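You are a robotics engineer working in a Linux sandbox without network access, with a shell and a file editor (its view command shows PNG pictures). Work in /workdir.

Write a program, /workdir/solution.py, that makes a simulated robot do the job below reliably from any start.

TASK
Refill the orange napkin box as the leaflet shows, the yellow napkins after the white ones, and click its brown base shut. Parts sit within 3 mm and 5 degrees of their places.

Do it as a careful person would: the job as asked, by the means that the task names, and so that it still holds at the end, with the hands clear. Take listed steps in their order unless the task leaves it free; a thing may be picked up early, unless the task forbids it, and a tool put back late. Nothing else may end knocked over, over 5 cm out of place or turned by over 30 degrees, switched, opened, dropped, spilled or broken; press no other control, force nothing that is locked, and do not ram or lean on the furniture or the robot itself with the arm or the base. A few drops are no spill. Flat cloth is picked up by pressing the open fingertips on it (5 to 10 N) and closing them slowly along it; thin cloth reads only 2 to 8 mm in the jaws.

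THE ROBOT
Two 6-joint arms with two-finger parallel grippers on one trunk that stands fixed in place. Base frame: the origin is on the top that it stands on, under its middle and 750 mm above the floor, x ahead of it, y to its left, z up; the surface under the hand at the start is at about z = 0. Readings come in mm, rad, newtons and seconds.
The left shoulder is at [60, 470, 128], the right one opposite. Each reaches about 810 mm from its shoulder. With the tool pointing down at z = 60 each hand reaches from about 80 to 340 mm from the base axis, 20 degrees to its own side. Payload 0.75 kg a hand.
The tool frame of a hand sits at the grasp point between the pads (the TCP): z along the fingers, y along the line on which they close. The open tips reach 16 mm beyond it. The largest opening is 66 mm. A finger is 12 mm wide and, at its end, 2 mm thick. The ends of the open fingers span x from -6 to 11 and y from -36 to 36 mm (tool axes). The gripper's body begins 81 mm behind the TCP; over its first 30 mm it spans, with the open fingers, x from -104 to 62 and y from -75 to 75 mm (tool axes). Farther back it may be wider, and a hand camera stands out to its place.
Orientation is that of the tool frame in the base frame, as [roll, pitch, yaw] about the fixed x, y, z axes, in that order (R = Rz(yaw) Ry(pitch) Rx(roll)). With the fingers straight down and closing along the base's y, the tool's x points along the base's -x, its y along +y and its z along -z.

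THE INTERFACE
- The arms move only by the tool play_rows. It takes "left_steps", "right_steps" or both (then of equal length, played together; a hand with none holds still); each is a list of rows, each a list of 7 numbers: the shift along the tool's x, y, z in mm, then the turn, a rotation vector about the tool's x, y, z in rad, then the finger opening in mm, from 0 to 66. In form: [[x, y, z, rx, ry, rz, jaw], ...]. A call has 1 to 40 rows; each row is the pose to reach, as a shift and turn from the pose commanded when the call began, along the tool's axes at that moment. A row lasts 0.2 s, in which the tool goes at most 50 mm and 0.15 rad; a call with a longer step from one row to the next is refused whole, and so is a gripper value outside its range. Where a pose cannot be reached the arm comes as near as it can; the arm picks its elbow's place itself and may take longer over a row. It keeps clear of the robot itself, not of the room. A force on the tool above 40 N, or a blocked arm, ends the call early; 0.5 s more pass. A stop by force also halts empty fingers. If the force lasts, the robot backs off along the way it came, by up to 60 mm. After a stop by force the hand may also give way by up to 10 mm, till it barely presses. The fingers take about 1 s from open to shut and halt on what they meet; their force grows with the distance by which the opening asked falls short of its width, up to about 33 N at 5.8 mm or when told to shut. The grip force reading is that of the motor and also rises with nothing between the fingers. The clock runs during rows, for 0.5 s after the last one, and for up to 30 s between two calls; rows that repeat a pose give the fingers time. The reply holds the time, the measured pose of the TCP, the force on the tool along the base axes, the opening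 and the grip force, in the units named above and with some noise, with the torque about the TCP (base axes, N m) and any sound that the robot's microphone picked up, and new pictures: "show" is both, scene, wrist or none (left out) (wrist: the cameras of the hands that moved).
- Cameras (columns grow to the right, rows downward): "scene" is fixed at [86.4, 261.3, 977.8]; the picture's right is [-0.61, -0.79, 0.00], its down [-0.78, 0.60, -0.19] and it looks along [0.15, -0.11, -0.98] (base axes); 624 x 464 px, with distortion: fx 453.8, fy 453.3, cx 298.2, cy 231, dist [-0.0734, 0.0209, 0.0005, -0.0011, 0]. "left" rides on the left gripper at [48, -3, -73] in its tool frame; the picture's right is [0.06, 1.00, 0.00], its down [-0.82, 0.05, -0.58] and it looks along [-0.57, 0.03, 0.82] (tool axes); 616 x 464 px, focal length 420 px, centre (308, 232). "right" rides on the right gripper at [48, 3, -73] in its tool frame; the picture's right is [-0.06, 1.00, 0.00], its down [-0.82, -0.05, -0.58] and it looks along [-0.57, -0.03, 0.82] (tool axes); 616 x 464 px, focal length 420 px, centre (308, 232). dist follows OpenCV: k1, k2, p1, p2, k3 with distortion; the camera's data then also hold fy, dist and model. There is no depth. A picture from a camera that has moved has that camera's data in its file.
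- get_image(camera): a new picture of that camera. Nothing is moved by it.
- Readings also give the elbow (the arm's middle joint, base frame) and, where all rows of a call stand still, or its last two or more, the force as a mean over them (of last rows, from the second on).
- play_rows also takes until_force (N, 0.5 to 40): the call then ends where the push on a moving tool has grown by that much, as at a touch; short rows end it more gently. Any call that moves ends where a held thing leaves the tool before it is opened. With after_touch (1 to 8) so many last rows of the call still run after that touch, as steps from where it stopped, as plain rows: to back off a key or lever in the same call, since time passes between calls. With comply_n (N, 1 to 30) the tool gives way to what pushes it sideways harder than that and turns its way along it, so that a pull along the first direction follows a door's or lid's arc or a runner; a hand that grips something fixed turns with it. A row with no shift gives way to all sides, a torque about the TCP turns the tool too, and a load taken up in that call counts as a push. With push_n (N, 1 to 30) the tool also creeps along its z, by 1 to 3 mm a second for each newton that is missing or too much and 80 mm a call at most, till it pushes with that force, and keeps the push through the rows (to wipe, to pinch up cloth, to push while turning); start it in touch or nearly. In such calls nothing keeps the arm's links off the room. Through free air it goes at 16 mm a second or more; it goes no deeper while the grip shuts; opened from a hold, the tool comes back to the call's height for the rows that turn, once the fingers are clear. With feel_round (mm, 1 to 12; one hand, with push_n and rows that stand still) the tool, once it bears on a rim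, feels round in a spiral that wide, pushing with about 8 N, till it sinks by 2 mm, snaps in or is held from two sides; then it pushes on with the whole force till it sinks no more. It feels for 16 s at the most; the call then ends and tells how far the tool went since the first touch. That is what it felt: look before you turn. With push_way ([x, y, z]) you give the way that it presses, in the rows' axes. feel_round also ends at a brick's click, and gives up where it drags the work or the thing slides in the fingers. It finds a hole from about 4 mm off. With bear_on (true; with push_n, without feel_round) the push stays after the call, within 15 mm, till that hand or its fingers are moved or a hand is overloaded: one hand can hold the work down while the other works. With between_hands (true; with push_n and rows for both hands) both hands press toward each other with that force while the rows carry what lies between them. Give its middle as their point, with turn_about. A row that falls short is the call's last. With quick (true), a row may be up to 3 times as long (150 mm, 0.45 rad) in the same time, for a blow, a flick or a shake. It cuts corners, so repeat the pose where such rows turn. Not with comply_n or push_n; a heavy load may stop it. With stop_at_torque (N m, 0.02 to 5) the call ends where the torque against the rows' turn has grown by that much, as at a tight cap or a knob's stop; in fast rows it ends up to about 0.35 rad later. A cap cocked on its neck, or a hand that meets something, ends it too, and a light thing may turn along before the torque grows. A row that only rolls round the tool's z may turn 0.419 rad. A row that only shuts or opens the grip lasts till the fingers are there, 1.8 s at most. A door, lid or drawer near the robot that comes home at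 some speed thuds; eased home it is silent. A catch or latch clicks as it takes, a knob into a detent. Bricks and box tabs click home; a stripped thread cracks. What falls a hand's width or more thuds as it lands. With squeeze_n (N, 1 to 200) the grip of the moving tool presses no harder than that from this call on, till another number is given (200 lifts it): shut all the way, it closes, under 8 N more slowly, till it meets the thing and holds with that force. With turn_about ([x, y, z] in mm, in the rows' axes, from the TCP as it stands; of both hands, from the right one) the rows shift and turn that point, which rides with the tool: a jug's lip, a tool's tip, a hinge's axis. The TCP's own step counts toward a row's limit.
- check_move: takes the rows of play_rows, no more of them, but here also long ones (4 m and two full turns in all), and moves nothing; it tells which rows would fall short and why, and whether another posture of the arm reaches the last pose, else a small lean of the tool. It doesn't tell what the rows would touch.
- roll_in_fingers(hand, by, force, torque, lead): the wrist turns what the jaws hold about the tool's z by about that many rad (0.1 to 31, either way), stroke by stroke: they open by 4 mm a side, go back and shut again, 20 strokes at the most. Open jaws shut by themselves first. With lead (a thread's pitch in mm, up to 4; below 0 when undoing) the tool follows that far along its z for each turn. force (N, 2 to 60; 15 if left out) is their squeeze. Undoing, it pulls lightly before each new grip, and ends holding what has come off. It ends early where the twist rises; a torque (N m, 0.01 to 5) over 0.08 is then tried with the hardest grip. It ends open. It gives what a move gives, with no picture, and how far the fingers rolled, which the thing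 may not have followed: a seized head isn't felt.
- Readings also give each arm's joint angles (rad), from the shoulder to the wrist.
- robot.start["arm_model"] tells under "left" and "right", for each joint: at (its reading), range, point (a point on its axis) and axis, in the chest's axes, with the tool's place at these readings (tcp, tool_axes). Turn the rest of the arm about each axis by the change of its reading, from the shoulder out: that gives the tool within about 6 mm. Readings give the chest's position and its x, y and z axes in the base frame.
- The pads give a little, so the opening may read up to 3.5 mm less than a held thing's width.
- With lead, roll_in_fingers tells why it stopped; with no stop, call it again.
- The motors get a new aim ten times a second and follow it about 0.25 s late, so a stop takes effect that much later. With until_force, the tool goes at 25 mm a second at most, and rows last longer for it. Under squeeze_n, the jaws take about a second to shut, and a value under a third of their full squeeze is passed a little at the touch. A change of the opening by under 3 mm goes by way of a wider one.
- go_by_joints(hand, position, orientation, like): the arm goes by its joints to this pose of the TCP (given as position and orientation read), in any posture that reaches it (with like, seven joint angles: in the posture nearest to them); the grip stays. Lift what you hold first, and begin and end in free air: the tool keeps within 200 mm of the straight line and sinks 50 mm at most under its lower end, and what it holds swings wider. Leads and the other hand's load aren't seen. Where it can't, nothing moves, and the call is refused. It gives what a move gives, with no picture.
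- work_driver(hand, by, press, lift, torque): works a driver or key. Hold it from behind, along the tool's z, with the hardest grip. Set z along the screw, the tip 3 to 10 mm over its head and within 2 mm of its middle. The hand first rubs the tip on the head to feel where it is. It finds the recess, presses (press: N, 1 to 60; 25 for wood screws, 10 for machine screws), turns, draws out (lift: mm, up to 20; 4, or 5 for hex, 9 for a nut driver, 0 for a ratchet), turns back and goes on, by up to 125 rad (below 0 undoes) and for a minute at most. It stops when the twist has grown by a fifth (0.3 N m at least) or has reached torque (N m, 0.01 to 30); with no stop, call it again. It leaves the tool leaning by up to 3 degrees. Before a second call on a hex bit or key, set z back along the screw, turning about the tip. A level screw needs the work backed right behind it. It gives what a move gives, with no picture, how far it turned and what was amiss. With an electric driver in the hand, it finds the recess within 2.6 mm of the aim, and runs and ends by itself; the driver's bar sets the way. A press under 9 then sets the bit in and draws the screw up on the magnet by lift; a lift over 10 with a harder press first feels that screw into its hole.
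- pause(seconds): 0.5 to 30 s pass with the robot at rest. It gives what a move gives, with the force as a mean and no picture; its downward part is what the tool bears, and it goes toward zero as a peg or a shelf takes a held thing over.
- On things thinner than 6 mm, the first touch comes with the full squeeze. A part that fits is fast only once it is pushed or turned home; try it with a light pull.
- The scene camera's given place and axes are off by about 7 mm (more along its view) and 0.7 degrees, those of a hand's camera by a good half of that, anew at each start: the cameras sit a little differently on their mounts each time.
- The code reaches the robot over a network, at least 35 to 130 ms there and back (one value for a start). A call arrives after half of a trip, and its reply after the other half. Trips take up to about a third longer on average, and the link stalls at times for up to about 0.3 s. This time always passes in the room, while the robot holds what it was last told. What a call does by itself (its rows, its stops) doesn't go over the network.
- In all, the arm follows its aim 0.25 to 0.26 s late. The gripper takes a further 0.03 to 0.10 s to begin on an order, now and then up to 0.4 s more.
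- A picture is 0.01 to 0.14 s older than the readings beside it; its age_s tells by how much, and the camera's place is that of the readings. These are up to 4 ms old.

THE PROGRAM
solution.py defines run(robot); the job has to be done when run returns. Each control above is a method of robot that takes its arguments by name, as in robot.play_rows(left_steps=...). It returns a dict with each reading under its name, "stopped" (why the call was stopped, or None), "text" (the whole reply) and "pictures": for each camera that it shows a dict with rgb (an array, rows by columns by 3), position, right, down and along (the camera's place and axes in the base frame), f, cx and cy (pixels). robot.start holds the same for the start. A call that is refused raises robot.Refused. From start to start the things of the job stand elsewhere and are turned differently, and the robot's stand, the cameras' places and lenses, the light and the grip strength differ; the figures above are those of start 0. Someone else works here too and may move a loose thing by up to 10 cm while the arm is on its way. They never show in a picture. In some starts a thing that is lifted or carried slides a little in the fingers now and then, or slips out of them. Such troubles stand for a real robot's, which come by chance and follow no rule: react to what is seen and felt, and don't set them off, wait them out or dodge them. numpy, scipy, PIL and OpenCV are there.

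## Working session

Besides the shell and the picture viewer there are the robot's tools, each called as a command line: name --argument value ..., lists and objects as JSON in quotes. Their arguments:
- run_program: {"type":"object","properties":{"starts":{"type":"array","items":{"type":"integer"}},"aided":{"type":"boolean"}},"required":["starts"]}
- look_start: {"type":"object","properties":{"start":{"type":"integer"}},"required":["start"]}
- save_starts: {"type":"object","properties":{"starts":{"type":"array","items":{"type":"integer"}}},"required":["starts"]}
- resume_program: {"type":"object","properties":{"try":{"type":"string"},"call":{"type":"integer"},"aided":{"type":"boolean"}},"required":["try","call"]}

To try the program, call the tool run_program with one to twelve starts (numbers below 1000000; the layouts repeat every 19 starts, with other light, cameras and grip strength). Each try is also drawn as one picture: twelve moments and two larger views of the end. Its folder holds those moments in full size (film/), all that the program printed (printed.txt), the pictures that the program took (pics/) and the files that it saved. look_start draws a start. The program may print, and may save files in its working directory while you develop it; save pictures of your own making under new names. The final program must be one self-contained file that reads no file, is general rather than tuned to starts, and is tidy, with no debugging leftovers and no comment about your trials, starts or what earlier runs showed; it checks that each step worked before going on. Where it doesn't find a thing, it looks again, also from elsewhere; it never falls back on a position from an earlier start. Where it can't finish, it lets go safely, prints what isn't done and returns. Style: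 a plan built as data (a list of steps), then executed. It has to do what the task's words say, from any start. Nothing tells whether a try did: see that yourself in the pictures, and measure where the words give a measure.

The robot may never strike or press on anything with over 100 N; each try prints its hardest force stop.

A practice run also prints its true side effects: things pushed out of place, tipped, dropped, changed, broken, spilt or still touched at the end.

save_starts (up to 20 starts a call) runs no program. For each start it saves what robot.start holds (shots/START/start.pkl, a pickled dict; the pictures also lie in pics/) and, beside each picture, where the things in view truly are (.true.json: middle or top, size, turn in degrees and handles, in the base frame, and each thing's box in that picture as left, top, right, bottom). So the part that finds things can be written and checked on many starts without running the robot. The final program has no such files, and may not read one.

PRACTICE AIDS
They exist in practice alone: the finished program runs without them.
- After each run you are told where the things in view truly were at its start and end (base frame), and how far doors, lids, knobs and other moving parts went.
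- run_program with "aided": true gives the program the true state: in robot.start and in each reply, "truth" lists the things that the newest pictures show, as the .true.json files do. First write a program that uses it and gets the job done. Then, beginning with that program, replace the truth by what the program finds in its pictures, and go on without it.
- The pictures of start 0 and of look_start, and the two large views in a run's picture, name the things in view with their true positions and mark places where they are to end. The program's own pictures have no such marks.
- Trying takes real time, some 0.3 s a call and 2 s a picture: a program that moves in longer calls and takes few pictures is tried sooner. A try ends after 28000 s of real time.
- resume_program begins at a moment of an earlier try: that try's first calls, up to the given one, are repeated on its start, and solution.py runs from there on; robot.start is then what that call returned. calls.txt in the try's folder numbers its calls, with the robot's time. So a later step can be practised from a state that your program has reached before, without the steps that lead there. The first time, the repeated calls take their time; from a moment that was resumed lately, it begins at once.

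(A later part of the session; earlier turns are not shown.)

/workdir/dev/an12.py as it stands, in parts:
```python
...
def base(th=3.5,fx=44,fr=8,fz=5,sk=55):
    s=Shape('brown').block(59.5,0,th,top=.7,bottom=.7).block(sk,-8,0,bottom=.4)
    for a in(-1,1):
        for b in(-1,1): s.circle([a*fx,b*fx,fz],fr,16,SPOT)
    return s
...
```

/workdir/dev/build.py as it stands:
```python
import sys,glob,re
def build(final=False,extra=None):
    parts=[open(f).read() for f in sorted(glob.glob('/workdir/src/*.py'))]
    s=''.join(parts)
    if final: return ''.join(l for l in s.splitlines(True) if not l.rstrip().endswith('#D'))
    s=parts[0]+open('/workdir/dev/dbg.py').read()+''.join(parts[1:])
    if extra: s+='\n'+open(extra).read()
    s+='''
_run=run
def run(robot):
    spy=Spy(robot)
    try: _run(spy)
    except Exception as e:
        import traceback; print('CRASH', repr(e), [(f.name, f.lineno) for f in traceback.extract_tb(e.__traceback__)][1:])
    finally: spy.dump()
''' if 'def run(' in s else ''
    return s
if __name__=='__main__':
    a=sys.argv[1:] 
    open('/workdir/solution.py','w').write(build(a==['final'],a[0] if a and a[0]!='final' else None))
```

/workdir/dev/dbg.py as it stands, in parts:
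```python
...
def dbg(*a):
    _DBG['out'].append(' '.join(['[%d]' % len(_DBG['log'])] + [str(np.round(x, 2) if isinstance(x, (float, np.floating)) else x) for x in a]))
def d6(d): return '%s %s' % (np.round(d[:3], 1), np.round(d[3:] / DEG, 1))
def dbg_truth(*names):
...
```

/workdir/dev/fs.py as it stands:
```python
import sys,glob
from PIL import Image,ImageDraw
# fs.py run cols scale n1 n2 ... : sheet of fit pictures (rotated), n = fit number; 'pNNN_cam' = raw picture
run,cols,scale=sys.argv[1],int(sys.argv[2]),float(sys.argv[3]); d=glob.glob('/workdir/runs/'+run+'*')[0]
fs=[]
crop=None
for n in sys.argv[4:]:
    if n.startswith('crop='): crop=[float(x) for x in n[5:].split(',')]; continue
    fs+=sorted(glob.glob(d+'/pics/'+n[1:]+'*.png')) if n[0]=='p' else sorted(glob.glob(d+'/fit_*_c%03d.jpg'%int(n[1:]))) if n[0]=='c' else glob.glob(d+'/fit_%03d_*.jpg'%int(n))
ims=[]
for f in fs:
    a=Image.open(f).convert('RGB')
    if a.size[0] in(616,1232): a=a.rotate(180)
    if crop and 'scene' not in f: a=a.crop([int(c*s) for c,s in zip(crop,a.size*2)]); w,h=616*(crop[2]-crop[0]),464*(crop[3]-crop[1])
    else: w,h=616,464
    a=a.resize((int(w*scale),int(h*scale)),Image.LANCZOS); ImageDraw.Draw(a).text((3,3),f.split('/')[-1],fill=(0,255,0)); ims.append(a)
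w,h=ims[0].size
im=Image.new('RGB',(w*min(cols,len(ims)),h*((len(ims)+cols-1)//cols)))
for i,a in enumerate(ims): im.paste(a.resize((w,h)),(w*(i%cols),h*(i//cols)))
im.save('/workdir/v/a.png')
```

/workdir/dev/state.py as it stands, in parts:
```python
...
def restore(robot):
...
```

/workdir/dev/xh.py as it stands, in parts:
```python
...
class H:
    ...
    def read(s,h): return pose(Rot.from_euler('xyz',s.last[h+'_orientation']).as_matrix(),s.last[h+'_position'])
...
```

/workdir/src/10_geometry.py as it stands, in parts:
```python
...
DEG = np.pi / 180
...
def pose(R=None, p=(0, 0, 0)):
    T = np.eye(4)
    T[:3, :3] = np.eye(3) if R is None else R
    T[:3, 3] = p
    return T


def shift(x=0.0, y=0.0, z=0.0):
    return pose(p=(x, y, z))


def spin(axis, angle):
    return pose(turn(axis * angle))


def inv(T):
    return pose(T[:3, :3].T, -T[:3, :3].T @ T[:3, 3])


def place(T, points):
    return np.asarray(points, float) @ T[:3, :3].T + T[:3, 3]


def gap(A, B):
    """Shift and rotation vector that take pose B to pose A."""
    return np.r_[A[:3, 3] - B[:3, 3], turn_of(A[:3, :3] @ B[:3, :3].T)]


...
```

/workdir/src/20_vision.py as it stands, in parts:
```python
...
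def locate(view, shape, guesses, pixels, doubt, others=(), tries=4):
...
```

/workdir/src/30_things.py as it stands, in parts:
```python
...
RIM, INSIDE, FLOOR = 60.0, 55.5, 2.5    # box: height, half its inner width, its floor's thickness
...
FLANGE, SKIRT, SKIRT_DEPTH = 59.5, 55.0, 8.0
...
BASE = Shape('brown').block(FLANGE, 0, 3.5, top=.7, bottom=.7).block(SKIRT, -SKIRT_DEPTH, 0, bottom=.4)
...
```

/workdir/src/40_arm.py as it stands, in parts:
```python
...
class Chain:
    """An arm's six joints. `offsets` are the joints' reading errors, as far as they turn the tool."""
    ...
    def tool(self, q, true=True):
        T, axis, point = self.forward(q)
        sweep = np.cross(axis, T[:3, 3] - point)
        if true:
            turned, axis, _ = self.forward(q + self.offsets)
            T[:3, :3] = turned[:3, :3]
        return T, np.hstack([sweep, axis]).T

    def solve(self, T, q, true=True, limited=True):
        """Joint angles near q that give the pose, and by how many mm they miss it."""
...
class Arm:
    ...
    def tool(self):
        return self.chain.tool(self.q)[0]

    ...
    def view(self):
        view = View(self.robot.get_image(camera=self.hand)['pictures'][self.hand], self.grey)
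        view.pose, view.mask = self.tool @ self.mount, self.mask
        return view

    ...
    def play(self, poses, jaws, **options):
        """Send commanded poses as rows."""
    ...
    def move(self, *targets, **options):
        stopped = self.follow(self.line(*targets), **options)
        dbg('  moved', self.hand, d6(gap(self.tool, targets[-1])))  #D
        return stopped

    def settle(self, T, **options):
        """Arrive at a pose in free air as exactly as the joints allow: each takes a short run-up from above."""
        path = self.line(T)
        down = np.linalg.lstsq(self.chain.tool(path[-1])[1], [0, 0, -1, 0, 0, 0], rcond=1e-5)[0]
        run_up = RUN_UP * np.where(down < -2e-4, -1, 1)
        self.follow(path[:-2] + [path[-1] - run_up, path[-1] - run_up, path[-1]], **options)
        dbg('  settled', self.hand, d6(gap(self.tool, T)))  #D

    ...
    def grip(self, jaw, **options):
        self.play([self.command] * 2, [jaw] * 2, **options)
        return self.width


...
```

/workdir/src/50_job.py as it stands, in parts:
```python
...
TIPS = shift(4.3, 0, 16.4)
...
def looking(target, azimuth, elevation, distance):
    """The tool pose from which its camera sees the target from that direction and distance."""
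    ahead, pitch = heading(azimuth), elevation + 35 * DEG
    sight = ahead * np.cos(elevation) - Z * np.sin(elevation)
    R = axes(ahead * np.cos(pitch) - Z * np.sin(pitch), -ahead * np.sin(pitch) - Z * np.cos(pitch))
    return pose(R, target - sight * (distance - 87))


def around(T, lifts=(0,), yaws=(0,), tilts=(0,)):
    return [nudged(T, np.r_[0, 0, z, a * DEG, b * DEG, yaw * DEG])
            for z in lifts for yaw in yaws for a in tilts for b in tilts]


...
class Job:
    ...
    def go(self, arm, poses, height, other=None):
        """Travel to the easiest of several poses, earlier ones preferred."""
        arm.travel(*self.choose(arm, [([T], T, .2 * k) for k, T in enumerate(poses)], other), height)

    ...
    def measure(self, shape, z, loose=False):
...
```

View /workdir/v/a.png

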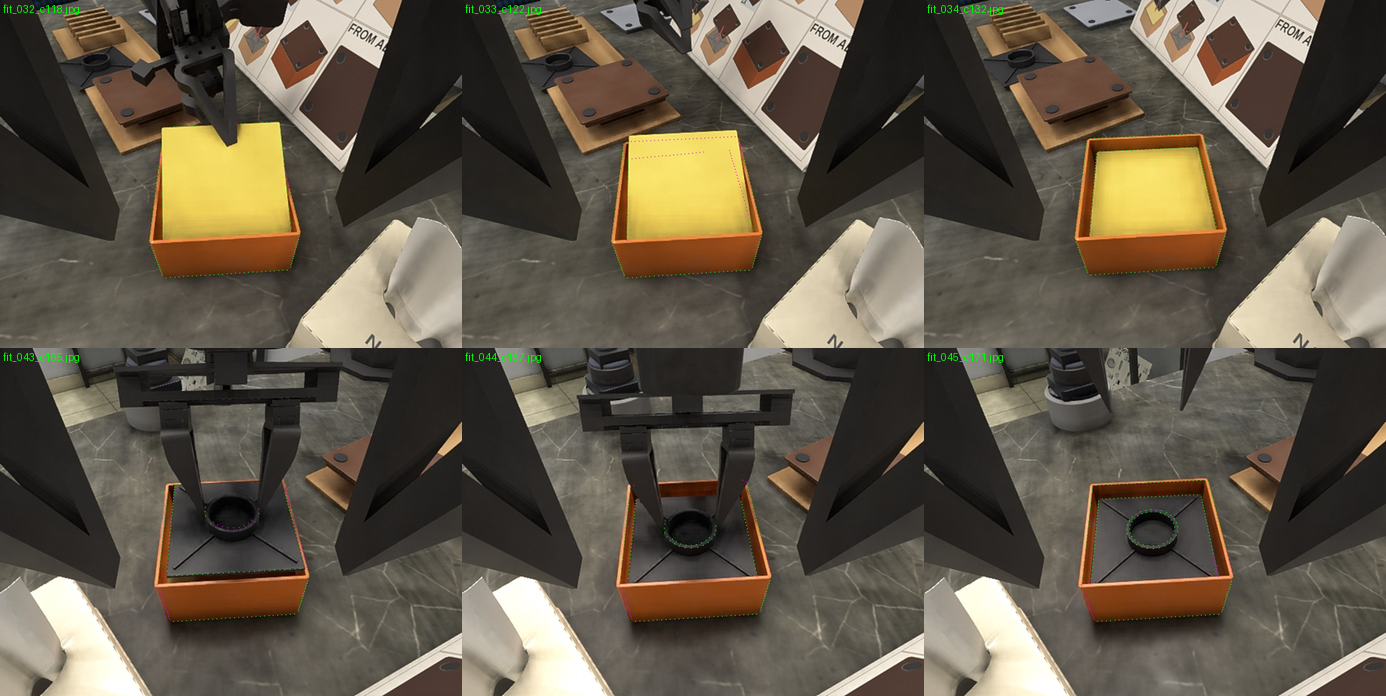

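```bash
cd /workdir && python3 dev/fs.py 009 3 1.3 crop=0.2,0.15,0.75,0.65 p245 p249 p251 p253 p256 p260
```

```text
(no output)
```

View /workdir/v/a.png

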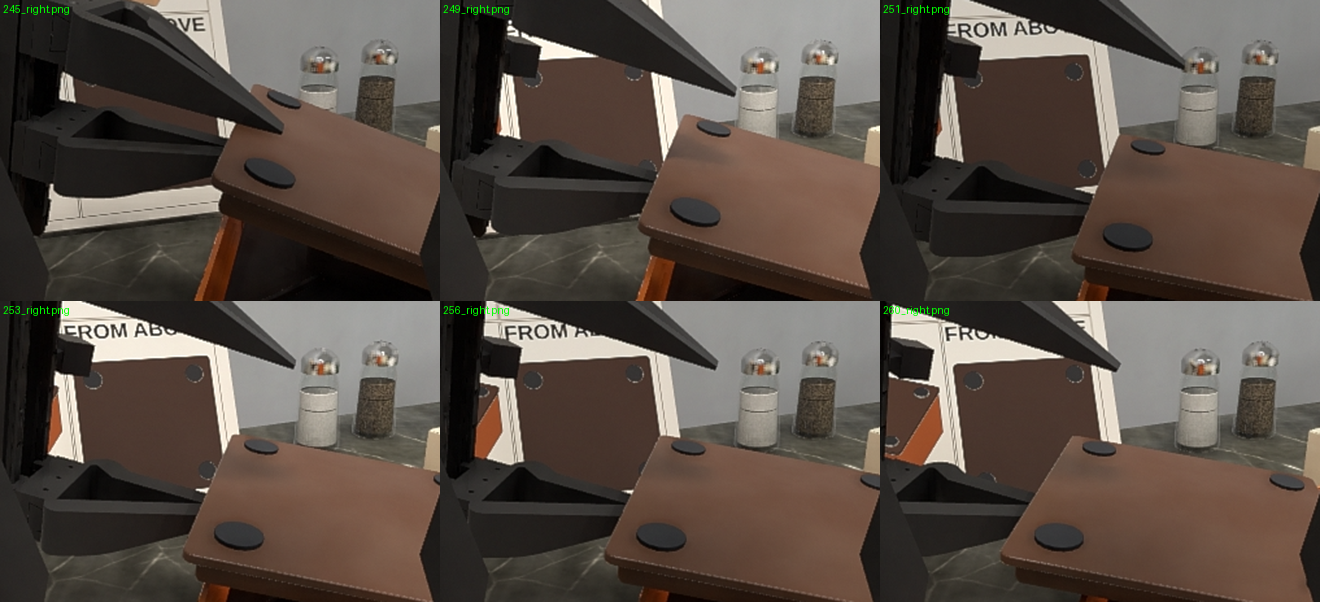

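```bash
cd /workdir && cat > dev/x1.py <<'E'
def run(robot):
    job = restore(robot); left, right = job.left, job.right
    left.grip(56)
    seen = job.measure(BASE, RIM, True)
    post = right.tool
    touch = pose(post[:3, :3], place(job.box @ seen, [42, 0, 3.5])) @ inv(TIPS)
    right.move(pose(post[:3, :3], np.r_[touch[:2, 3], post[2, 3]]), shift(z=25) @ touch, jaw=6)
    right.settle(shift(z=10) @ touch)
    right.move(shift(z=-8) @ touch, free=False)
    dbg('force', right.reply['right_contact_force'])
    right.view()
    back = -job.box[:3, 0]
    T = left.tool
    left.move(shift(*back * 25) @ T, pace=.4); right.view()
    left.move(shift(*back * 50 + 40 * Z) @ T)
    right.move(shift(z=15) @ touch, pose(post[:3, :3], np.r_[touch[:2, 3], post[2, 3]]), free=False)
    right.settle(post, jaw=66)
    seen = job.measure(BASE, RIM, True)
    touch = pose(post[:3, :3], place(job.box @ seen, [0, 0, 3.5])) @ inv(TIPS)
    right.move(pose(post[:3, :3], np.r_[touch[:2, 3], post[2, 3]]), shift(z=25) @ touch, jaw=6)
    right.settle(shift(z=10) @ touch)
    for d in (5, 12, 20, 28, 36):
        right.move(shift(z=-d) @ touch, free=False, pace=.5) if d == 5 else right.play([shift(z=-8) @ right.command] * 3, [6] * 3)
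        dbg('force', d, right.reply['right_contact_force'], d6(gap(right.tool, touch)))
        if 'click' in right.reply['text']: break
    right.move(shift(z=15) @ touch, pose(post[:3, :3], np.r_[touch[:2, 3], post[2, 3]]), free=False)
    right.settle(post, jaw=66)
    seen = job.measure(BASE, RIM, True)
E
python3 dev/state.py 008 203 dev/x1.py
```

```text
(no output)
```

resume_program --try "008_start0" --call 203 --aided true

```text
start 0: the program ran to its end; ended at 422 s after 22 calls; force stops 1, the hardest at 45 N; side effects: nb base is still touched; picture: runs/010_start0/film.png
truly, at the start (base frame, mm): orange napkin box middle [305.0, -72.0, 30.0], turned -120.0 degrees; white napkin wad middle [334.0, 483.0, 61.0], turned -90.0 degrees; white napkin wad middle [333.0, 435.0, 61.0], turned -90.0 degrees; yellow napkin wad middle [332.0, 388.0, 61.0], turned -90.0 degrees; lifter plate middle [297.0, 307.0, 15.0], turned -174.0 degrees; brown snap base middle [326.0, 152.0, 36.0], turned -91.0 degrees; standing paper napkin middle [349.0, -240.0, 90.0], its own corners [[348.0, -208.0, 40.0], [353.0, -272.0, 40.0], [355.0, -282.0, 138.0], [342.0, -198.0, 138.0]], 8% lying open; full napkin box middle [350.0, -240.0, 35.0], turned -82.0 degrees; full napkin box base middle [350.0, -240.0, 7.0], turned -82.0 degrees; napkin box leaflet middle [581.0, 111.0, 133.0], turned -98.0 degrees; refill board middle [330.0, 294.0, 19.0], turned -91.0 degrees; napkin box base middle [504.0, 435.0, 7.0], turned -88.0 degrees; salt shaker middle [570.0, -200.0, 44.0], turned -90.0 degrees; pepper shaker middle [580.0, -270.0, 44.0], turned -90.0 degrees
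truly, at the end (base frame, mm): orange napkin box middle [326.0, -30.0, 30.0], turned -118.0 degrees; yellow napkin wad middle [326.0, -31.0, 37.0], turned -118.0 degrees; lifter plate middle [329.0, -28.0, 51.0], turned -118.0 degrees; brown snap base middle [337.0, -11.0, 90.0], turned -119.0 degrees; standing paper napkin middle [349.0, -240.0, 90.0], its own corners [[348.0, -208.0, 40.0], [353.0, -272.0, 40.0], [355.0, -282.0, 138.0], [342.0, -198.0, 138.0]], 8% lying open; full napkin box middle [350.0, -240.0, 35.0], turned -82.0 degrees; boxed napkin stack middle [350.0, -240.0, 22.0]; full napkin box base middle [350.0, -240.0, 7.0], turned -82.0 degrees; napkin box leaflet middle [581.0, 111.0, 133.0], turned -98.0 degrees; refill board middle [330.0, 293.0, 19.0], turned -91.0 degrees; salt shaker middle [570.0, -200.0, 44.0], turned -90.0 degrees; pepper shaker middle [580.0, -270.0, 44.0], turned -90.0 degrees; open paper napkin middle [340.0, -480.0, 1.0], its own corners [[243.0, -368.0, 0.0], [228.0, -577.0, 0.0], [437.0, -592.0, 0.0], [452.0, -383.0, 0.0]], 100% lying open; sponge middle [560.0, -410.0, 16.0]
```

```bash
cd /workdir && cat runs/010*/dbg.txt | grep -v 'napkin wad'; ls runs/010*/pics runs/010*/; python3 dev/fs.py 010 3 0.75 p24 p25 p26 p27
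```

```text
[2] MEASURE 1.0 0.8 143.55 [0.6 0.  9.5] [-0.3 10.1  0.1] box moved [-0.  -0.   0.1] [-0.  0.  0.]
[2]    truth lifter plate rel [ 2. -2. 51.] yaw 0.0 tilt 0 box [306.0, -67.0, 30.0] -120.0
[2]    truth brown snap base rel [ 0. -1. 69.] yaw 0.0 tilt 10 box [306.0, -67.0, 30.0] -120.0
[3]   moved right [ 0.7 -0.9 -1.4] [-0.1  0.1  0. ]
[4]   settled right [ 0.6 -0.3  0.6] [ 0.  -0.1  0.1]
[5]   moved right [1.1 1.3 9.6] [ 0.9 -0.7 -0.1]
[5] force [-2.7, -3.9, 8.2]
[7]   moved left [-0.3 -1.4  0.3] [-0.3 -0.2  0.1]
[9]   moved left [-1.1 -1.6  1.4] [-0.  -0.2 -0.2]
[10]   moved right [ 0.1  1.2 -0.4] [-0.  -0.  -0.4]
[11]   settled right [-0.   1.5 -4.3] [-0.5  0.3 -0.1]
[12] MEASURE 0.0 0.15 21.11 [ 0.1  0.5 -0.1] [ 3.4 -1.1  0.5] box moved [ 0.  0. -8.] [-0. -0.  0.]
[12]    truth lifter plate rel [ 4.  2. 51.] yaw 0.0 tilt 0 box [320.0, -42.0, 30.0] -117.0
[12]    truth brown snap base rel [12. 20. 90.] yaw -2.0 tilt 32 box [320.0, -42.0, 30.0] -117.0
[13]   moved right [-0.6  0.2  2.2] [ 0.2 -0.1  0.2]
[14]   settled right [2.8 0.1 4.2] [ 0.5 -0.4 -0.3]
[15]   moved right [ 3.4  1.6 18.5] [ 1.7 -1.2 -0.4]
[15] force 5 [-1.1, -5.9, 16.4] [ 3.4  1.6 13.5] [ 1.7 -1.2 -0.4]
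[16] force 12 [-0.6, -3.6, 24.9] [ 4.4  3.2 12.9] [ 2.2 -1.5 -0.4]
[17] force 20 [-1.0, -4.4, 30.9] [ 5.7  5.4 13. ] [ 3.  -2.  -0.4]
[18] force 28 [-1.6, -6.1, 38.7] [ 7.3  7.7 12.5] [ 4.1 -2.7 -0.2]
[19]    TEXT ['stopped in row 2 (right hand): the force on the tool passed its limit at 45 N (the readings are from after the stop); the commanded pose is now the measured one']
[19] force 36 [-0.6, -3.4, 24.4] [ 8.5  9.3 12.5] [ 4.7 -3.3  0.8]
[20]   moved right [ 0.1 -1.   9.8] [ 0.6 -0.  -1.1]
[21]   settled right [-3.4  0.1  4.7] [ 0.4  0.7 -0.7]
[22] MEASURE 0.11 0.22 44.51 [ -9.2 -10.1   0.7] [ 2.   6.6 -1.1] box moved [21.2 18.8 22.5] [-0.1  0.2  1.6]
[22]    truth lifter plate rel [ 3.  2. 51.] yaw 0.0 tilt 0 box [326.0, -30.0, 30.0] -118.0
[22]    truth brown snap base rel [11. 19. 90.] yaw -1.0 tilt 32 box [326.0, -30.0, 30.0] -118.0
runs/010_start0/:
calls.txt
dbg.txt
film
film.png
fit_001_c002.jpg
fit_002_c012.jpg
fit_003_c022.jpg
log.pkl
pics
printed.txt
solution.py

runs/010_start0/pics:
243_right.json
243_right.png
245_right.json
245_right.png
249_right.json
249_right.png
251_right.json
251_right.png
256_right.json
256_right.png
267_right.json
267_right.png
```

View /workdir/v/a.png

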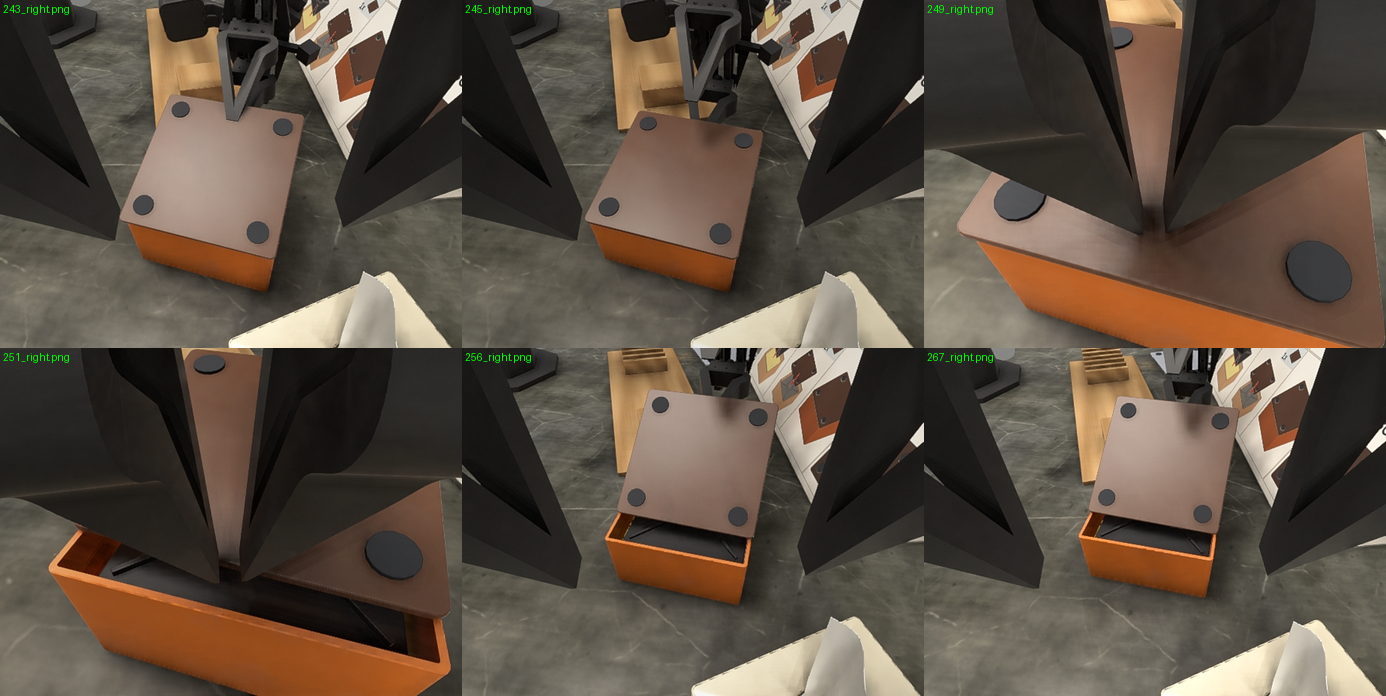

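```bash
cd /workdir && cat > dev/x1.py <<'E'
def run(robot):
    job = restore(robot); left, right = job.left, job.right
    left.grip(56)
    back = -job.box[:3, 0]
    T = left.tool
    left.move(shift(*back * 18) @ T, pace=.4); right.view()
    left.move(shift(*back * 18 - 17 * Z) @ T, pace=.4, jaw=62); right.view()
    left.move(shift(*back * 45 - 17 * Z) @ T, pace=.4)
    view = right.view()
    fit = locate(view, BASE, around(job.box @ shift(-18, 0, 64) @ spin(Y, 5 * DEG), (0, 5), (0,), (-3, 0, 3)), 40, [9, 9, 9, .1, .1, .1])
    seen = inv(job.box) @ fit.T
    dbg('base', fit.share, d6(gap(seen, shift(z=RIM)))); dbg_truth('brown')
    if seen[0, 3] < -26 or fit.share < .5: return
    left.move(shift(*back * 60 + 100 * Z) @ T)
    post = right.tool
    def tip(x, z): return pose(post[:3, :3], place(job.box, [x, 0, z])) @ inv(TIPS)
    x = seen[0, 3] - FLANGE - 5
    right.move(pose(post[:3, :3], np.r_[tip(x - 8, 0)[:2, 3], post[2, 3]]), tip(x - 8, 90), jaw=6)
    right.settle(tip(x - 8, 80))
    right.move(tip(x - 8, 62))
    right.move(tip(-FLANGE - 5 + 3, 62), pace=.3, free=False); right.view()
    right.move(tip(-FLANGE - 12, 64), tip(-FLANGE - 12, 100))
    right.settle(post, jaw=66)
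    seen = job.measure(BASE, RIM, True)
    if np.abs(seen[:2, 3]).max() > 2: return
    touch = pose(post[:3, :3], place(job.box @ seen, [0, 0, 3.5])) @ inv(TIPS)
    right.move(pose(post[:3, :3], np.r_[touch[:2, 3], post[2, 3]]), shift(z=25) @ touch, jaw=6)
    right.settle(shift(z=10) @ touch)
    for d in (5, 13, 21, 29):
        right.move(shift(z=-d) @ touch, free=False, pace=.5) if d == 5 else right.play([shift(z=-8) @ right.command] * 3, [6] * 3)
        dbg('force', d, right.reply['right_contact_force'], d6(gap(right.tool, touch)))
        if 'click' in right.reply['text']: break
    right.move(shift(z=15) @ touch, pose(post[:3, :3], np.r_[touch[:2, 3], post[2, 3]]), free=False)
    right.settle(post, jaw=66)
    seen = job.measure(BASE, RIM, True)
E
python3 dev/state.py 008 203 dev/x1.py
```

```text
(no output)
```

resume_program --try "008_start0" --call 203 --aided true

```text
start 0: the program ran to its end; ended at 401 s after 12 calls; force stops 1, the hardest at 40 N; side effects: none; picture: runs/011_start0/film.png
truly, at the start (base frame, mm): orange napkin box middle [305.0, -72.0, 30.0], turned -120.0 degrees; white napkin wad middle [334.0, 483.0, 61.0], turned -90.0 degrees; white napkin wad middle [333.0, 435.0, 61.0], turned -90.0 degrees; yellow napkin wad middle [332.0, 388.0, 61.0], turned -90.0 degrees; lifter plate middle [297.0, 307.0, 15.0], turned -174.0 degrees; brown snap base middle [326.0, 152.0, 36.0], turned -91.0 degrees; standing paper napkin middle [349.0, -240.0, 90.0], its own corners [[348.0, -208.0, 40.0], [353.0, -272.0, 40.0], [355.0, -282.0, 138.0], [342.0, -198.0, 138.0]], 8% lying open; full napkin box middle [350.0, -240.0, 35.0], turned -82.0 degrees; full napkin box base middle [350.0, -240.0, 7.0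], turned -82.0 degrees; napkin box leaflet middle [581.0, 111.0, 133.0], turned -98.0 degrees; refill board middle [330.0, 294.0, 19.0], turned -91.0 degrees; napkin box base middle [504.0, 435.0, 7.0], turned -88.0 degrees; salt shaker middle [570.0, -200.0, 44.0], turned -90.0 degrees; pepper shaker middle [580.0, -270.0, 44.0], turned -90.0 degrees
truly, at the end (base frame, mm): orange napkin box middle [306.0, -67.0, 30.0], turned -120.0 degrees; lifter plate middle [308.0, -69.0, 51.0], turned -120.0 degrees; brown snap base middle [314.0, -54.0, 63.0], turned -119.0 degrees; napkin box leaflet middle [581.0, 111.0, 133.0], turned -98.0 degrees; full napkin box middle [350.0, -240.0, 35.0], turned -82.0 degrees; full napkin box base middle [350.0, -240.0, 7.0], turned -82.0 degrees; refill board middle [330.0, 293.0, 19.0], turned -91.0 degrees; salt shaker middle [570.0, -200.0, 44.0], turned -90.0 degrees; pepper shaker middle [580.0, -270.0, 44.0], turned -90.0 degrees
CRASH Trouble('the right arm was stopped: stopped in row 17 (right hand): the force on the tool passed its limit at 40 N (the readings are from after the stop) (hand on the other arm); the commanded pose is now the measured one') [('run', 1035), ('move', 638), ('follow', 620)]
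```

```bash
cd /workdir && cat runs/011*/dbg.txt | grep -v 'napkin wad'; python3 dev/fs.py 011 4 0.6 p24 p25 p26 p27 p28
```

```text
[2]   moved left [-1.  -1.6  1.3] [-0.1 -0.3 -0. ]
[4]   moved left [ 0.2 -0.8  2. ] [-0.4 -0.   0. ]
[6]   moved left [-0.2  0.   0.2] [-0.  -0.1  0.1]
[7] base 0.67 [-16.1   0.6   4.7] [-0.2  4.7  0.2]
[7]    truth brown snap base rel [ 8. 13. 63.] yaw 1.0 tilt 5 box [306.0, -67.0, 30.0] -120.0
[8]   moved left [-0.5  1.   2.9] [-0.1 -0.2 -0.3]
[9]    TEXT ['right hand out of reach, approached as far as the arm can: row 19 (row 19: the arm would meet the other arm; short by 8.0 mm and 0.0 rad)']
[9]   moved right [ 5.6  4.6 58.4] [ 5.  -3.2  0.4]
[10]    TEXT ['right hand out of reach, approached as far as the arm can: row 4 (row 4: the arm would meet the other arm; short by 3.0 mm and 0.0 rad)']
[10]   settled right [ 5.9  4.7 63.2] [ 5.5 -3.4  0.2]
[11]    TEXT ['right hand out of reach, approached as far as the arm can: row 3 (row 3: the arm would meet the other arm; short by 13.0 mm and 0.017 rad)']
[11]   moved right [ 5.7  5.  80.2] [ 5.6 -3.4  0.2]
[12]    TEXT ['right hand out of reach, approached as far as the arm can: row 16 (row 16: the arm would meet the other arm; short by 13.0 mm and 0.017 rad)', 'stopped in row 17 (right hand): the force on the tool passed its limit at 40 N (the readings are from after the stop) (hand on the other arm); the commanded pose is now the measured one']
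```

View /workdir/v/a.png

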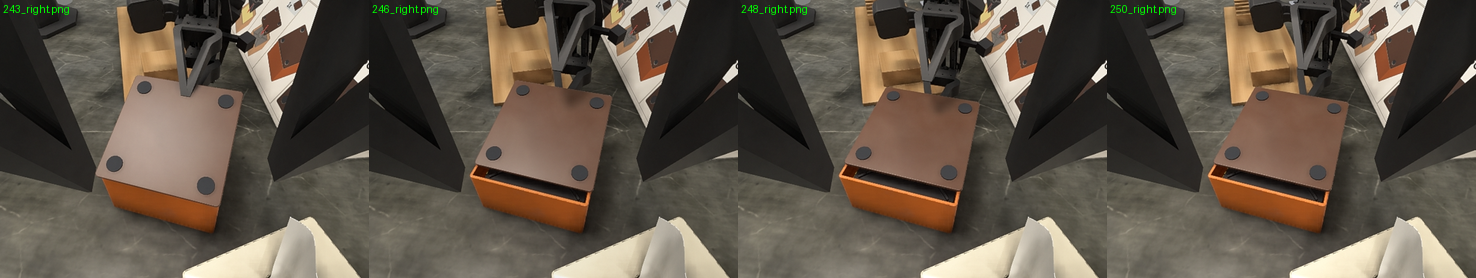

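```bash
cd /workdir && python3 - <<'E'
s=open('dev/x1.py').read()
s=s.replace("    post = right.tool\n","    job.go(left, [looking(job.base[:3, 3] + 200 * Y, -90 * DEG, 50 * DEG, 330)], 150)\n    post = right.tool\n")
open('dev/x1.py','w').write(s)
E
python3 dev/state.py 008 203 dev/x1.py
```

```text
(no output)
```

resume_program --try "008_start0" --call 203 --aided true

```text
start 0: the program ran to its end; ended at 438 s after 28 calls; force stops 0; side effects: none; picture: runs/012_start0/film.png
truly, at the start (base frame, mm): orange napkin box middle [305.0, -72.0, 30.0], turned -120.0 degrees; white napkin wad middle [334.0, 483.0, 61.0], turned -90.0 degrees; white napkin wad middle [333.0, 435.0, 61.0], turned -90.0 degrees; yellow napkin wad middle [332.0, 388.0, 61.0], turned -90.0 degrees; lifter plate middle [297.0, 307.0, 15.0], turned -174.0 degrees; brown snap base middle [326.0, 152.0, 36.0], turned -91.0 degrees; standing paper napkin middle [349.0, -240.0, 90.0], its own corners [[348.0, -208.0, 40.0], [353.0, -272.0, 40.0], [355.0, -282.0, 138.0], [342.0, -198.0, 138.0]], 8% lying open; full napkin box middle [350.0, -240.0, 35.0], turned -82.0 degrees; full napkin box base middle [350.0, -240.0, 7.0], turned -82.0 degrees; napkin box leaflet middle [581.0, 111.0, 133.0], turned -98.0 degrees; refill board middle [330.0, 294.0, 19.0], turned -91.0 degrees; napkin box base middle [504.0, 435.0, 7.0], turned -88.0 degrees; salt shaker middle [570.0, -200.0, 44.0], turned -90.0 degrees; pepper shaker middle [580.0, -270.0, 44.0], turned -90.0 degrees
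truly, at the end (base frame, mm): orange napkin box middle [307.0, -66.0, 30.0], turned -119.0 degrees; lifter plate middle [309.0, -68.0, 51.0], turned -120.0 degrees; brown snap base middle [307.0, -66.0, 58.0], turned -119.0 degrees; standing paper napkin middle [349.0, -240.0, 90.0], its own corners [[348.0, -208.0, 40.0], [353.0, -272.0, 40.0], [355.0, -282.0, 138.0], [342.0, -198.0, 138.0]], 8% lying open; full napkin box middle [350.0, -240.0, 35.0], turned -82.0 degrees; boxed napkin stack middle [350.0, -240.0, 22.0]; full napkin box base middle [350.0, -240.0, 7.0], turned -82.0 degrees; napkin box base middle [504.0, 435.0, 7.0], turned -88.0 degrees; refill board middle [330.0, 293.0, 19.0], turned -91.0 degrees; napkin wrapper middle [288.0, 738.0, 19.0]; napkin stack middle [285.0, 746.0, 17.0]; salt shaker middle [570.0, -200.0, 44.0], turned -90.0 degrees; pepper shaker middle [580.0, -270.0, 44.0], turned -90.0 degrees; open paper napkin middle [340.0, -480.0, 1.0], its own corners [[243.0, -368.0, 0.0], [228.0, -577.0, 0.0], [437.0, -592.0, 0.0], [452.0, -383.0, 0.0]], 100% lying open; sponge middle [560.0, -410.0, 16.0]; napkin box middle [662.0, 415.0, 30.0], turned -95.0 degrees
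```

```bash
cd /workdir && cat runs/012*/dbg.txt | grep -v 'napkin wad'; python3 dev/fs.py 012 4 0.6 p25 p26 p27 p28
```

```text
[2]   moved left [-1.  -1.6  1.3] [-0.1 -0.3 -0. ]
[4]   moved left [0.2 0.2 1.3] [-0.4 -0.1  0.2]
[6]   moved left [-1.2  0.2  0.1] [ 0.   0.1 -0.1]
[7] base 0.67 [-16.2   0.6   4.6] [-0.2  4.7  0.2]
[7]    truth brown snap base rel [ 9. 13. 63.] yaw 0.0 tilt 5 box [306.0, -67.0, 30.0] -120.0
[8]   moved left [0.3 1.2 0.9] [ 0.1 -0.  -0.1]
[8] choose left [ 2.3 37.8] [  -9.  -16.  108.    1.   89. -101.]
[10]   swing left [  -8.  -16.  108.    1.   89. -100.] [ 3.9 -0.5 -2.1 -1.9  3.3  5.5] 396.7
[11]   settled left [-0.4 -0.2  1.5] [-0.  -0.   0.2]
[12]   moved right [-0.4 -1.1 -5.3] [-0.7  0.3  0.1]
[13]   settled right [ 0.5 -1.  -4.6] [-0.3  0.2  0.1]
[14]   moved right [ 1.3  0.2 -1.9] [-0.2  0.  -0.1]
[15]   moved right [-0.6 -0.2 -2.1] [ 0.1  0.1 -0.1]
[17]   moved right [ 0.1 -0.2  1. ] [ 0.1 -0.  -0.1]
[18]   settled right [ 0.5 -0.4 -5.2] [-0.6  0.5 -0.2]
[19] MEASURE 0.97 0.92 161.93 [0.  0.3 1. ] [-0.4 -0.2  0.1] box moved [-3.1 -6.5  0.9] [-0.  -0.   0.3]
[19]    truth lifter plate rel [ 2. -1. 51.] yaw -1.0 tilt 0 box [303.0, -73.0, 30.0] -119.0
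[19]    truth brown snap base rel [ 0. -1. 60.] yaw 0.0 tilt 0 box [303.0, -73.0, 30.0] -119.0
[20]   moved right [-0.4  0.6  2.6] [ 0.3 -0.3  0.2]
[21]   settled right [ 0.  -0.   1.3] [ 0.1 -0.1 -0. ]
[22]   moved right [0.7 0.5 6. ] [ 0.5 -0.2 -0.2]
[22] force 5 [-0.8, -3.9, 5.5] [0.7 0.5 1. ] [ 0.5 -0.2 -0.2]
[23] force 13 [1.6, -0.3, 13.1] [2.6 3.1 1.1] [ 1.2 -0.7 -0.3]
[24]    TEXT ['heard: snap']
[24] force 21 [0.2, -1.7, 19.6] [ 3.6  4.1 -0.2] [ 2.  -1.2 -0.2]
[25] force 29 [-1.1, -2.9, 27.2] [4.6 5.8 0. ] [ 2.9 -1.7 -0.2]
[26]   moved right [-0.7 -0.4 -0.6] [0.1 0.2 0.1]
[27]   settled right [ 0.5  0.1 -1.8] [-0.3  0.2  0.3]
[28] MEASURE 0.59 0.93 167.0 [-0.4  0.4 -0.3] [-0.5 -0.3  0.2] box moved [4.  6.7 0.1] [-0. -0.  0.]
[28]    truth lifter plate rel [ 2. -2. 51.] yaw -1.0 tilt 0 box [307.0, -66.0, 30.0] -119.0
[28]    truth brown snap base rel [ 0.  0. 58.] yaw 0.0 tilt 0 box [307.0, -66.0, 30.0] -119.0
```

View /workdir/v/a.png

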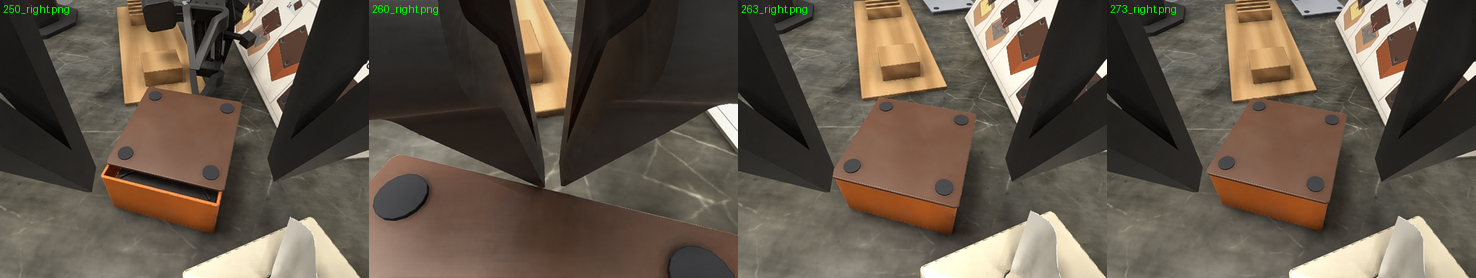

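```bash
cd /workdir && grep -E 'MEASURE|truth|dab|rest|steer' runs/008*/dbg.txt | cut -c1-150 | head -70
```

```text
[24] steer miss [ 0.5  1.7 -1.1] [-0.2  0.3  0. ]
[26] steer miss [-0.1 -0.8  0.5] [-0.1 -0.1  0. ]
[28] rest [ 0.9  1.3 -0.9] [-0.5  0.3  0.1]
[32] MEASURE 0.98 1.0 66.0 [-1.5  2.  -0.1] [-0.1 -0.1  0.2] box moved [-0.   0.6 -0.4] [-0.3  0.3  0.1]
[32]    truth white napkin wad rel [3. 0. 9.] yaw 1.0 tilt 0 box [305.0, -71.0, 30.0] -120.0
[38]   dab [ 1.5 -2.  -0. ] [-0.8, -1.5, 6.4]
[42] MEASURE 0.98 1.0 66.0 [-0.2  1.5 -0.2] [-0.1 -0.1  0.3] box moved [0.7 2.3 1.4] [-0.  0.  0.]
[42]    truth white napkin wad rel [ 2. -1.  9.] yaw 1.0 tilt 0 box [306.0, -68.0, 30.0] -120.0
[45]   dab [ 0.2 -1.5 -0. ] [-2.3, -4.3, 3.6]
[49] MEASURE 1.0 0.99 64.65 [ 0.6  1.4 -0.2] [-0.1 -0.1  0.2] box moved [ 0.7  1.2 -0.1] [0.  0.1 0.1]
[49]    truth white napkin wad rel [ 1. -2.  9.] yaw 1.0 tilt 0 box [307.0, -67.0, 30.0] -120.0
[66] steer miss [ 0.2  1.7 -0.9] [0.3 0.4 0. ]
[68] steer miss [-1.4  1.4  0.1] [ 0.3 -0.4 -0.1]
[70] steer miss [-0.1 -0.7 -0.6] [-0.3  0.3  0.5]
[72] rest [0.6 1.  0.4] [-0.1  0.4 -0.5]
[76] MEASURE 0.99 1.0 72.0 [-2.2  1.3 -0.2] [-0.1 -0.   0.2] box moved [-0.1 -0.1 -0.3] [-0.3  0.2  0. ]
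[76]    truth white napkin wad rel [ 2.  1. 23.] yaw 1.0 tilt 0 box [307.0, -67.0, 30.0] -120.0
[76]    truth white napkin wad rel [ 0. -2.  9.] yaw 1.0 tilt 0 box [307.0, -67.0, 30.0] -120.0
[82]   dab [ 2.2 -1.3 -0. ] [0.8, 0.9, 10.1]
[86] MEASURE 0.99 1.0 70.0 [ 0.2  0.8 -0.2] [-0.1 -0.1  0.1] box moved [ 0.9  2.2 -0.1] [-0.1  0.1  0.1]
[86]    truth white napkin wad rel [ 0.  0. 23.] yaw 0.0 tilt 0 box [308.0, -66.0, 30.0] -120.0
[86]    truth white napkin wad rel [-1. -3.  9.] yaw 1.0 tilt 0 box [308.0, -66.0, 30.0] -120.0
[89]   dab [-0.2 -0.8 -0. ] [-2.1, -3.6, 7.7]
[93] MEASURE 0.99 1.0 70.0 [ 0.1  0.1 -0.2] [-0.  -0.1  0.1] box moved [1.5 2.3 0.3] [ 0.  -0.1  0. ]
[93]    truth white napkin wad rel [ 0.  0. 23.] yaw 0.0 tilt 0 box [309.0, -63.0, 30.0] -120.0
[93]    truth white napkin wad rel [-1. -3.  9.] yaw 0.0 tilt 0 box [309.0, -63.0, 30.0] -120.0
[110] steer miss [-1.7  1.8 -0.8] [ 0.2 -2.7 -0.4]
[112] steer miss [ 0.9 -1.9 -1.5] [-0.5  1.5  0.4]
[114] steer miss [-1.3  1.   0.1] [ 0.1 -1.3 -0. ]
[116] steer miss [-0.4 -0.7  0.7] [-0.   0.8 -0. ]
[118] rest [0.3 1.6 0.1] [0.2 1.5 0. ]
[122] MEASURE 0.75 0.37 26.0 [-0.   0.3  0. ] [-0.   0.   3.4] box moved [-0.   0.1 -0.2] [-0.  0. -0.]
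[122]    truth white napkin wad rel [ 1.  0. 23.] yaw 0.0 tilt 0 box [308.0, -64.0, 30.0] -120.0
[122]    truth white napkin wad rel [ 0. -3.  9.] yaw 0.0 tilt 0 box [308.0, -64.0, 30.0] -120.0
[122]    truth yellow napkin wad rel [ 4.  2. 52.] yaw 1.0 tilt 17 box [308.0, -64.0, 30.0] -120.0
[128]   dab [ 0.  -0.3 -0. ] [0.7, -0.9, 7.3]
[132] MEASURE 1.0 1.0 76.0 [-2.7  1.9 -0.2] [-0.1  0.   0.1] box moved [2.  0.5 0.7] [-0.1  0.1 -0.1]
[132]    truth white napkin wad rel [ 0.  1. 23.] yaw 0.0 tilt 0 box [309.0, -64.0, 30.0] -120.0
[132]    truth white napkin wad rel [-1. -2.  9.] yaw 0.0 tilt 0 box [309.0, -64.0, 30.0] -120.0
[132]    truth yellow napkin wad rel [ 3.  2. 37.] yaw 0.0 tilt 0 box [309.0, -64.0, 30.0] -120.0
[135]   dab [ 2.7 -1.9 -0. ] [-2.6, -5.0, 0.5]
[139] MEASURE 1.0 0.98 74.26 [-0.   0.3 -0.2] [-0.1 -0.   0.1] box moved [0.2 0.7 0.1] [-0.  -0.  -0.1]
[139]    truth white napkin wad rel [-1.  0. 23.] yaw 0.0 tilt 0 box [309.0, -63.0, 30.0] -120.0
[139]    truth white napkin wad rel [-1. -3.  9.] yaw 0.0 tilt 0 box [309.0, -63.0, 30.0] -120.0
[139]    truth yellow napkin wad rel [ 0.  0. 37.] yaw 0.0 tilt 0 box [309.0, -63.0, 30.0] -120.0
[159] steer miss [-1.8 -1.8  1.4] [ 0.3  0.7 -0.4]
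[161] steer miss [2.5 0.2 5. ] [-0.4  0.5  0.4]
[163] steer miss [-0.9 -0.2 -3.5] [ 0.5  0.1 -0.1]
[165] steer miss [0.7 1.8 1.6] [-0.5 -1.2  0.2]
[167] rest [ 3.3 -1.6  2.7] [-0.2  0.4 -0.5]
[171] MEASURE 0.85 0.92 121.32 [ 0.9 -1.6  0.2] [ 0.   0.7 -0.4] box moved [-0.2  0.1 -0.3] [ 0.1  0.2 -0. ]
[171]    truth white napkin wad rel [-1.  0. 23.] yaw 0.0 tilt 0 box [309.0, -63.0, 30.0] -120.0
[171]    truth white napkin wad rel [-1. -3.  9.] yaw 0.0 tilt 0 box [309.0, -63.0, 30.0] -120.0
[171]    truth yellow napkin wad rel [ 0.  0. 37.] yaw 0.0 tilt 0 box [309.0, -63.0, 30.0] -120.0
[171]    truth lifter plate rel [ 2. -1. 51.] yaw 0.0 tilt 0 box [309.0, -63.0, 30.0] -120.0
[189] steer miss [-1.4  0.9 -2.1] [-0.3  1.3  0.2]
[191] steer miss [0.5 1.  2.6] [ 0.2 -0.3  0. ]
[193] steer miss [-1.   1.2 -0.8] [ 0.1  0.6 -0. ]
[195] steer miss [-0.4  1.4 -1. ] [0.1 0.4 0. ]
[205] MEASURE 1.0 0.83 150.29 [0.4 0.1 8.6] [-0.3  9.   0.1] box moved [ 0.  -0.   0.1] [-0.  0. -0.]
[205]    truth white napkin wad rel [ 0.  0. 23.] yaw 0.0 tilt 0 box [306.0, -67.0, 30.0] -120.0
[205]    truth white napkin wad rel [-1. -3.  9.] yaw 0.0 tilt 0 box [306.0, -67.0, 30.0] -120.0
[205]    truth yellow napkin wad rel [ 1.  0. 37.] yaw 0.0 tilt 0 box [306.0, -67.0, 30.0] -120.0
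[205]    truth lifter plate rel [ 2. -2. 51.] yaw 0.0 tilt 0 box [306.0, -67.0, 30.0] -120.0
[205]    truth brown snap base rel [ 0. -1. 68.] yaw 0.0 tilt 9 box [306.0, -67.0, 30.0] -120.0
[208] MEASURE 0.08 0.17 29.58 [8.2 1.1 6.1] [-0.8 11.   3.4] box moved [ 0.3 -0.2 -8. ] [ 0.  -0.  -0.4]
[208]    truth white napkin wad rel [ 0.  0. 23.] yaw 0.0 tilt 0 box [330.0, -22.0, 30.0] -117.0
[208]    truth white napkin wad rel [-1. -3.  9.] yaw 0.0 tilt 0 box [330.0, -22.0, 30.0] -117.0
[208]    truth yellow napkin wad rel [ 1. -1. 37.] yaw 0.0 tilt 0 box [330.0, -22.0, 30.0] -117.0
[208]    truth lifter plate rel [ 3.  2. 51.] yaw 0.0 tilt 0 box [330.0, -22.0, 30.0] -117.0
```

```bash
cd /workdir && cat > /tmp/a.py <<'E'
exec(open('/workdir/dev/lib.py').read())
np.set_printoptions(precision=2)
s0,_=pickle.load(open(glob.glob('runs/008*/log.pkl')[0],'rb'))
ch=Chain(s0,'right')
for run,a,b in(('010',15,18),('012',22,25)):
    s,log=pickle.load(open(glob.glob('runs/'+run+'*/log.pkl')[0],'rb'))
    def st(i):
        r=log[i-1][2]; T=pose(Rotation.from_euler('xyz',r['right_orientation']).as_matrix(),r['right_position'])
        q=ch.solve(T,np.array(r['right_joint angles'])[ch.used],true=False)[0]
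        return T,q,np.r_[r['right_contact_force'],np.array(r['right_torque'])*1000]
    T0,q0,f0=st(a); T1,q1,f1=st(b)
    J=ch.tool(q0,False)[1]
    dcmd=np.linalg.solve(J,[0,0,-8*(b-a),0,0,0])
    tau=J.T@(f1-f0)/1000
    print(run,'q',q0,'df',f1-f0,'\n dlead',(dcmd-(q1-q0))*1000,'\n tau',tau,'\n c mrad/Nm',-(dcmd-(q1-q0))*1000/tau)
E
python3 /tmp/a.py
```

```text
010 q [ 0.97  0.36  1.57  0.13  1.06 -0.32] df [  -0.5   -0.2   22.3 -310.    80.     0. ] 
 dlead [-1.28 32.3  24.92  2.47 -7.78 -4.89] 
 tau [  0.15 -10.23  -6.51   0.42  -0.27   0.02] 
 c mrad/Nm [  8.39   3.16   3.83  -5.89 -29.23 284.97]
012 q [ 0.97  0.35  1.59  0.13  1.07 -0.32] df [  -0.3    1.    21.7 -310.   220.   -10. ] 
 dlead [-0.53 35.13 22.16  3.   -8.51 -7.2 ] 
 tau [ 0.35 -9.71 -6.43  0.63 -0.26  0.05] 
 c mrad/Nm [  1.5    3.62   3.45  -4.76 -32.26 131.16]
```

```bash
cd /workdir && python3 dev/fs.py 008 3 0.75 c014 c056 c100 c146 c149 c178
```

```text
(no output)
```

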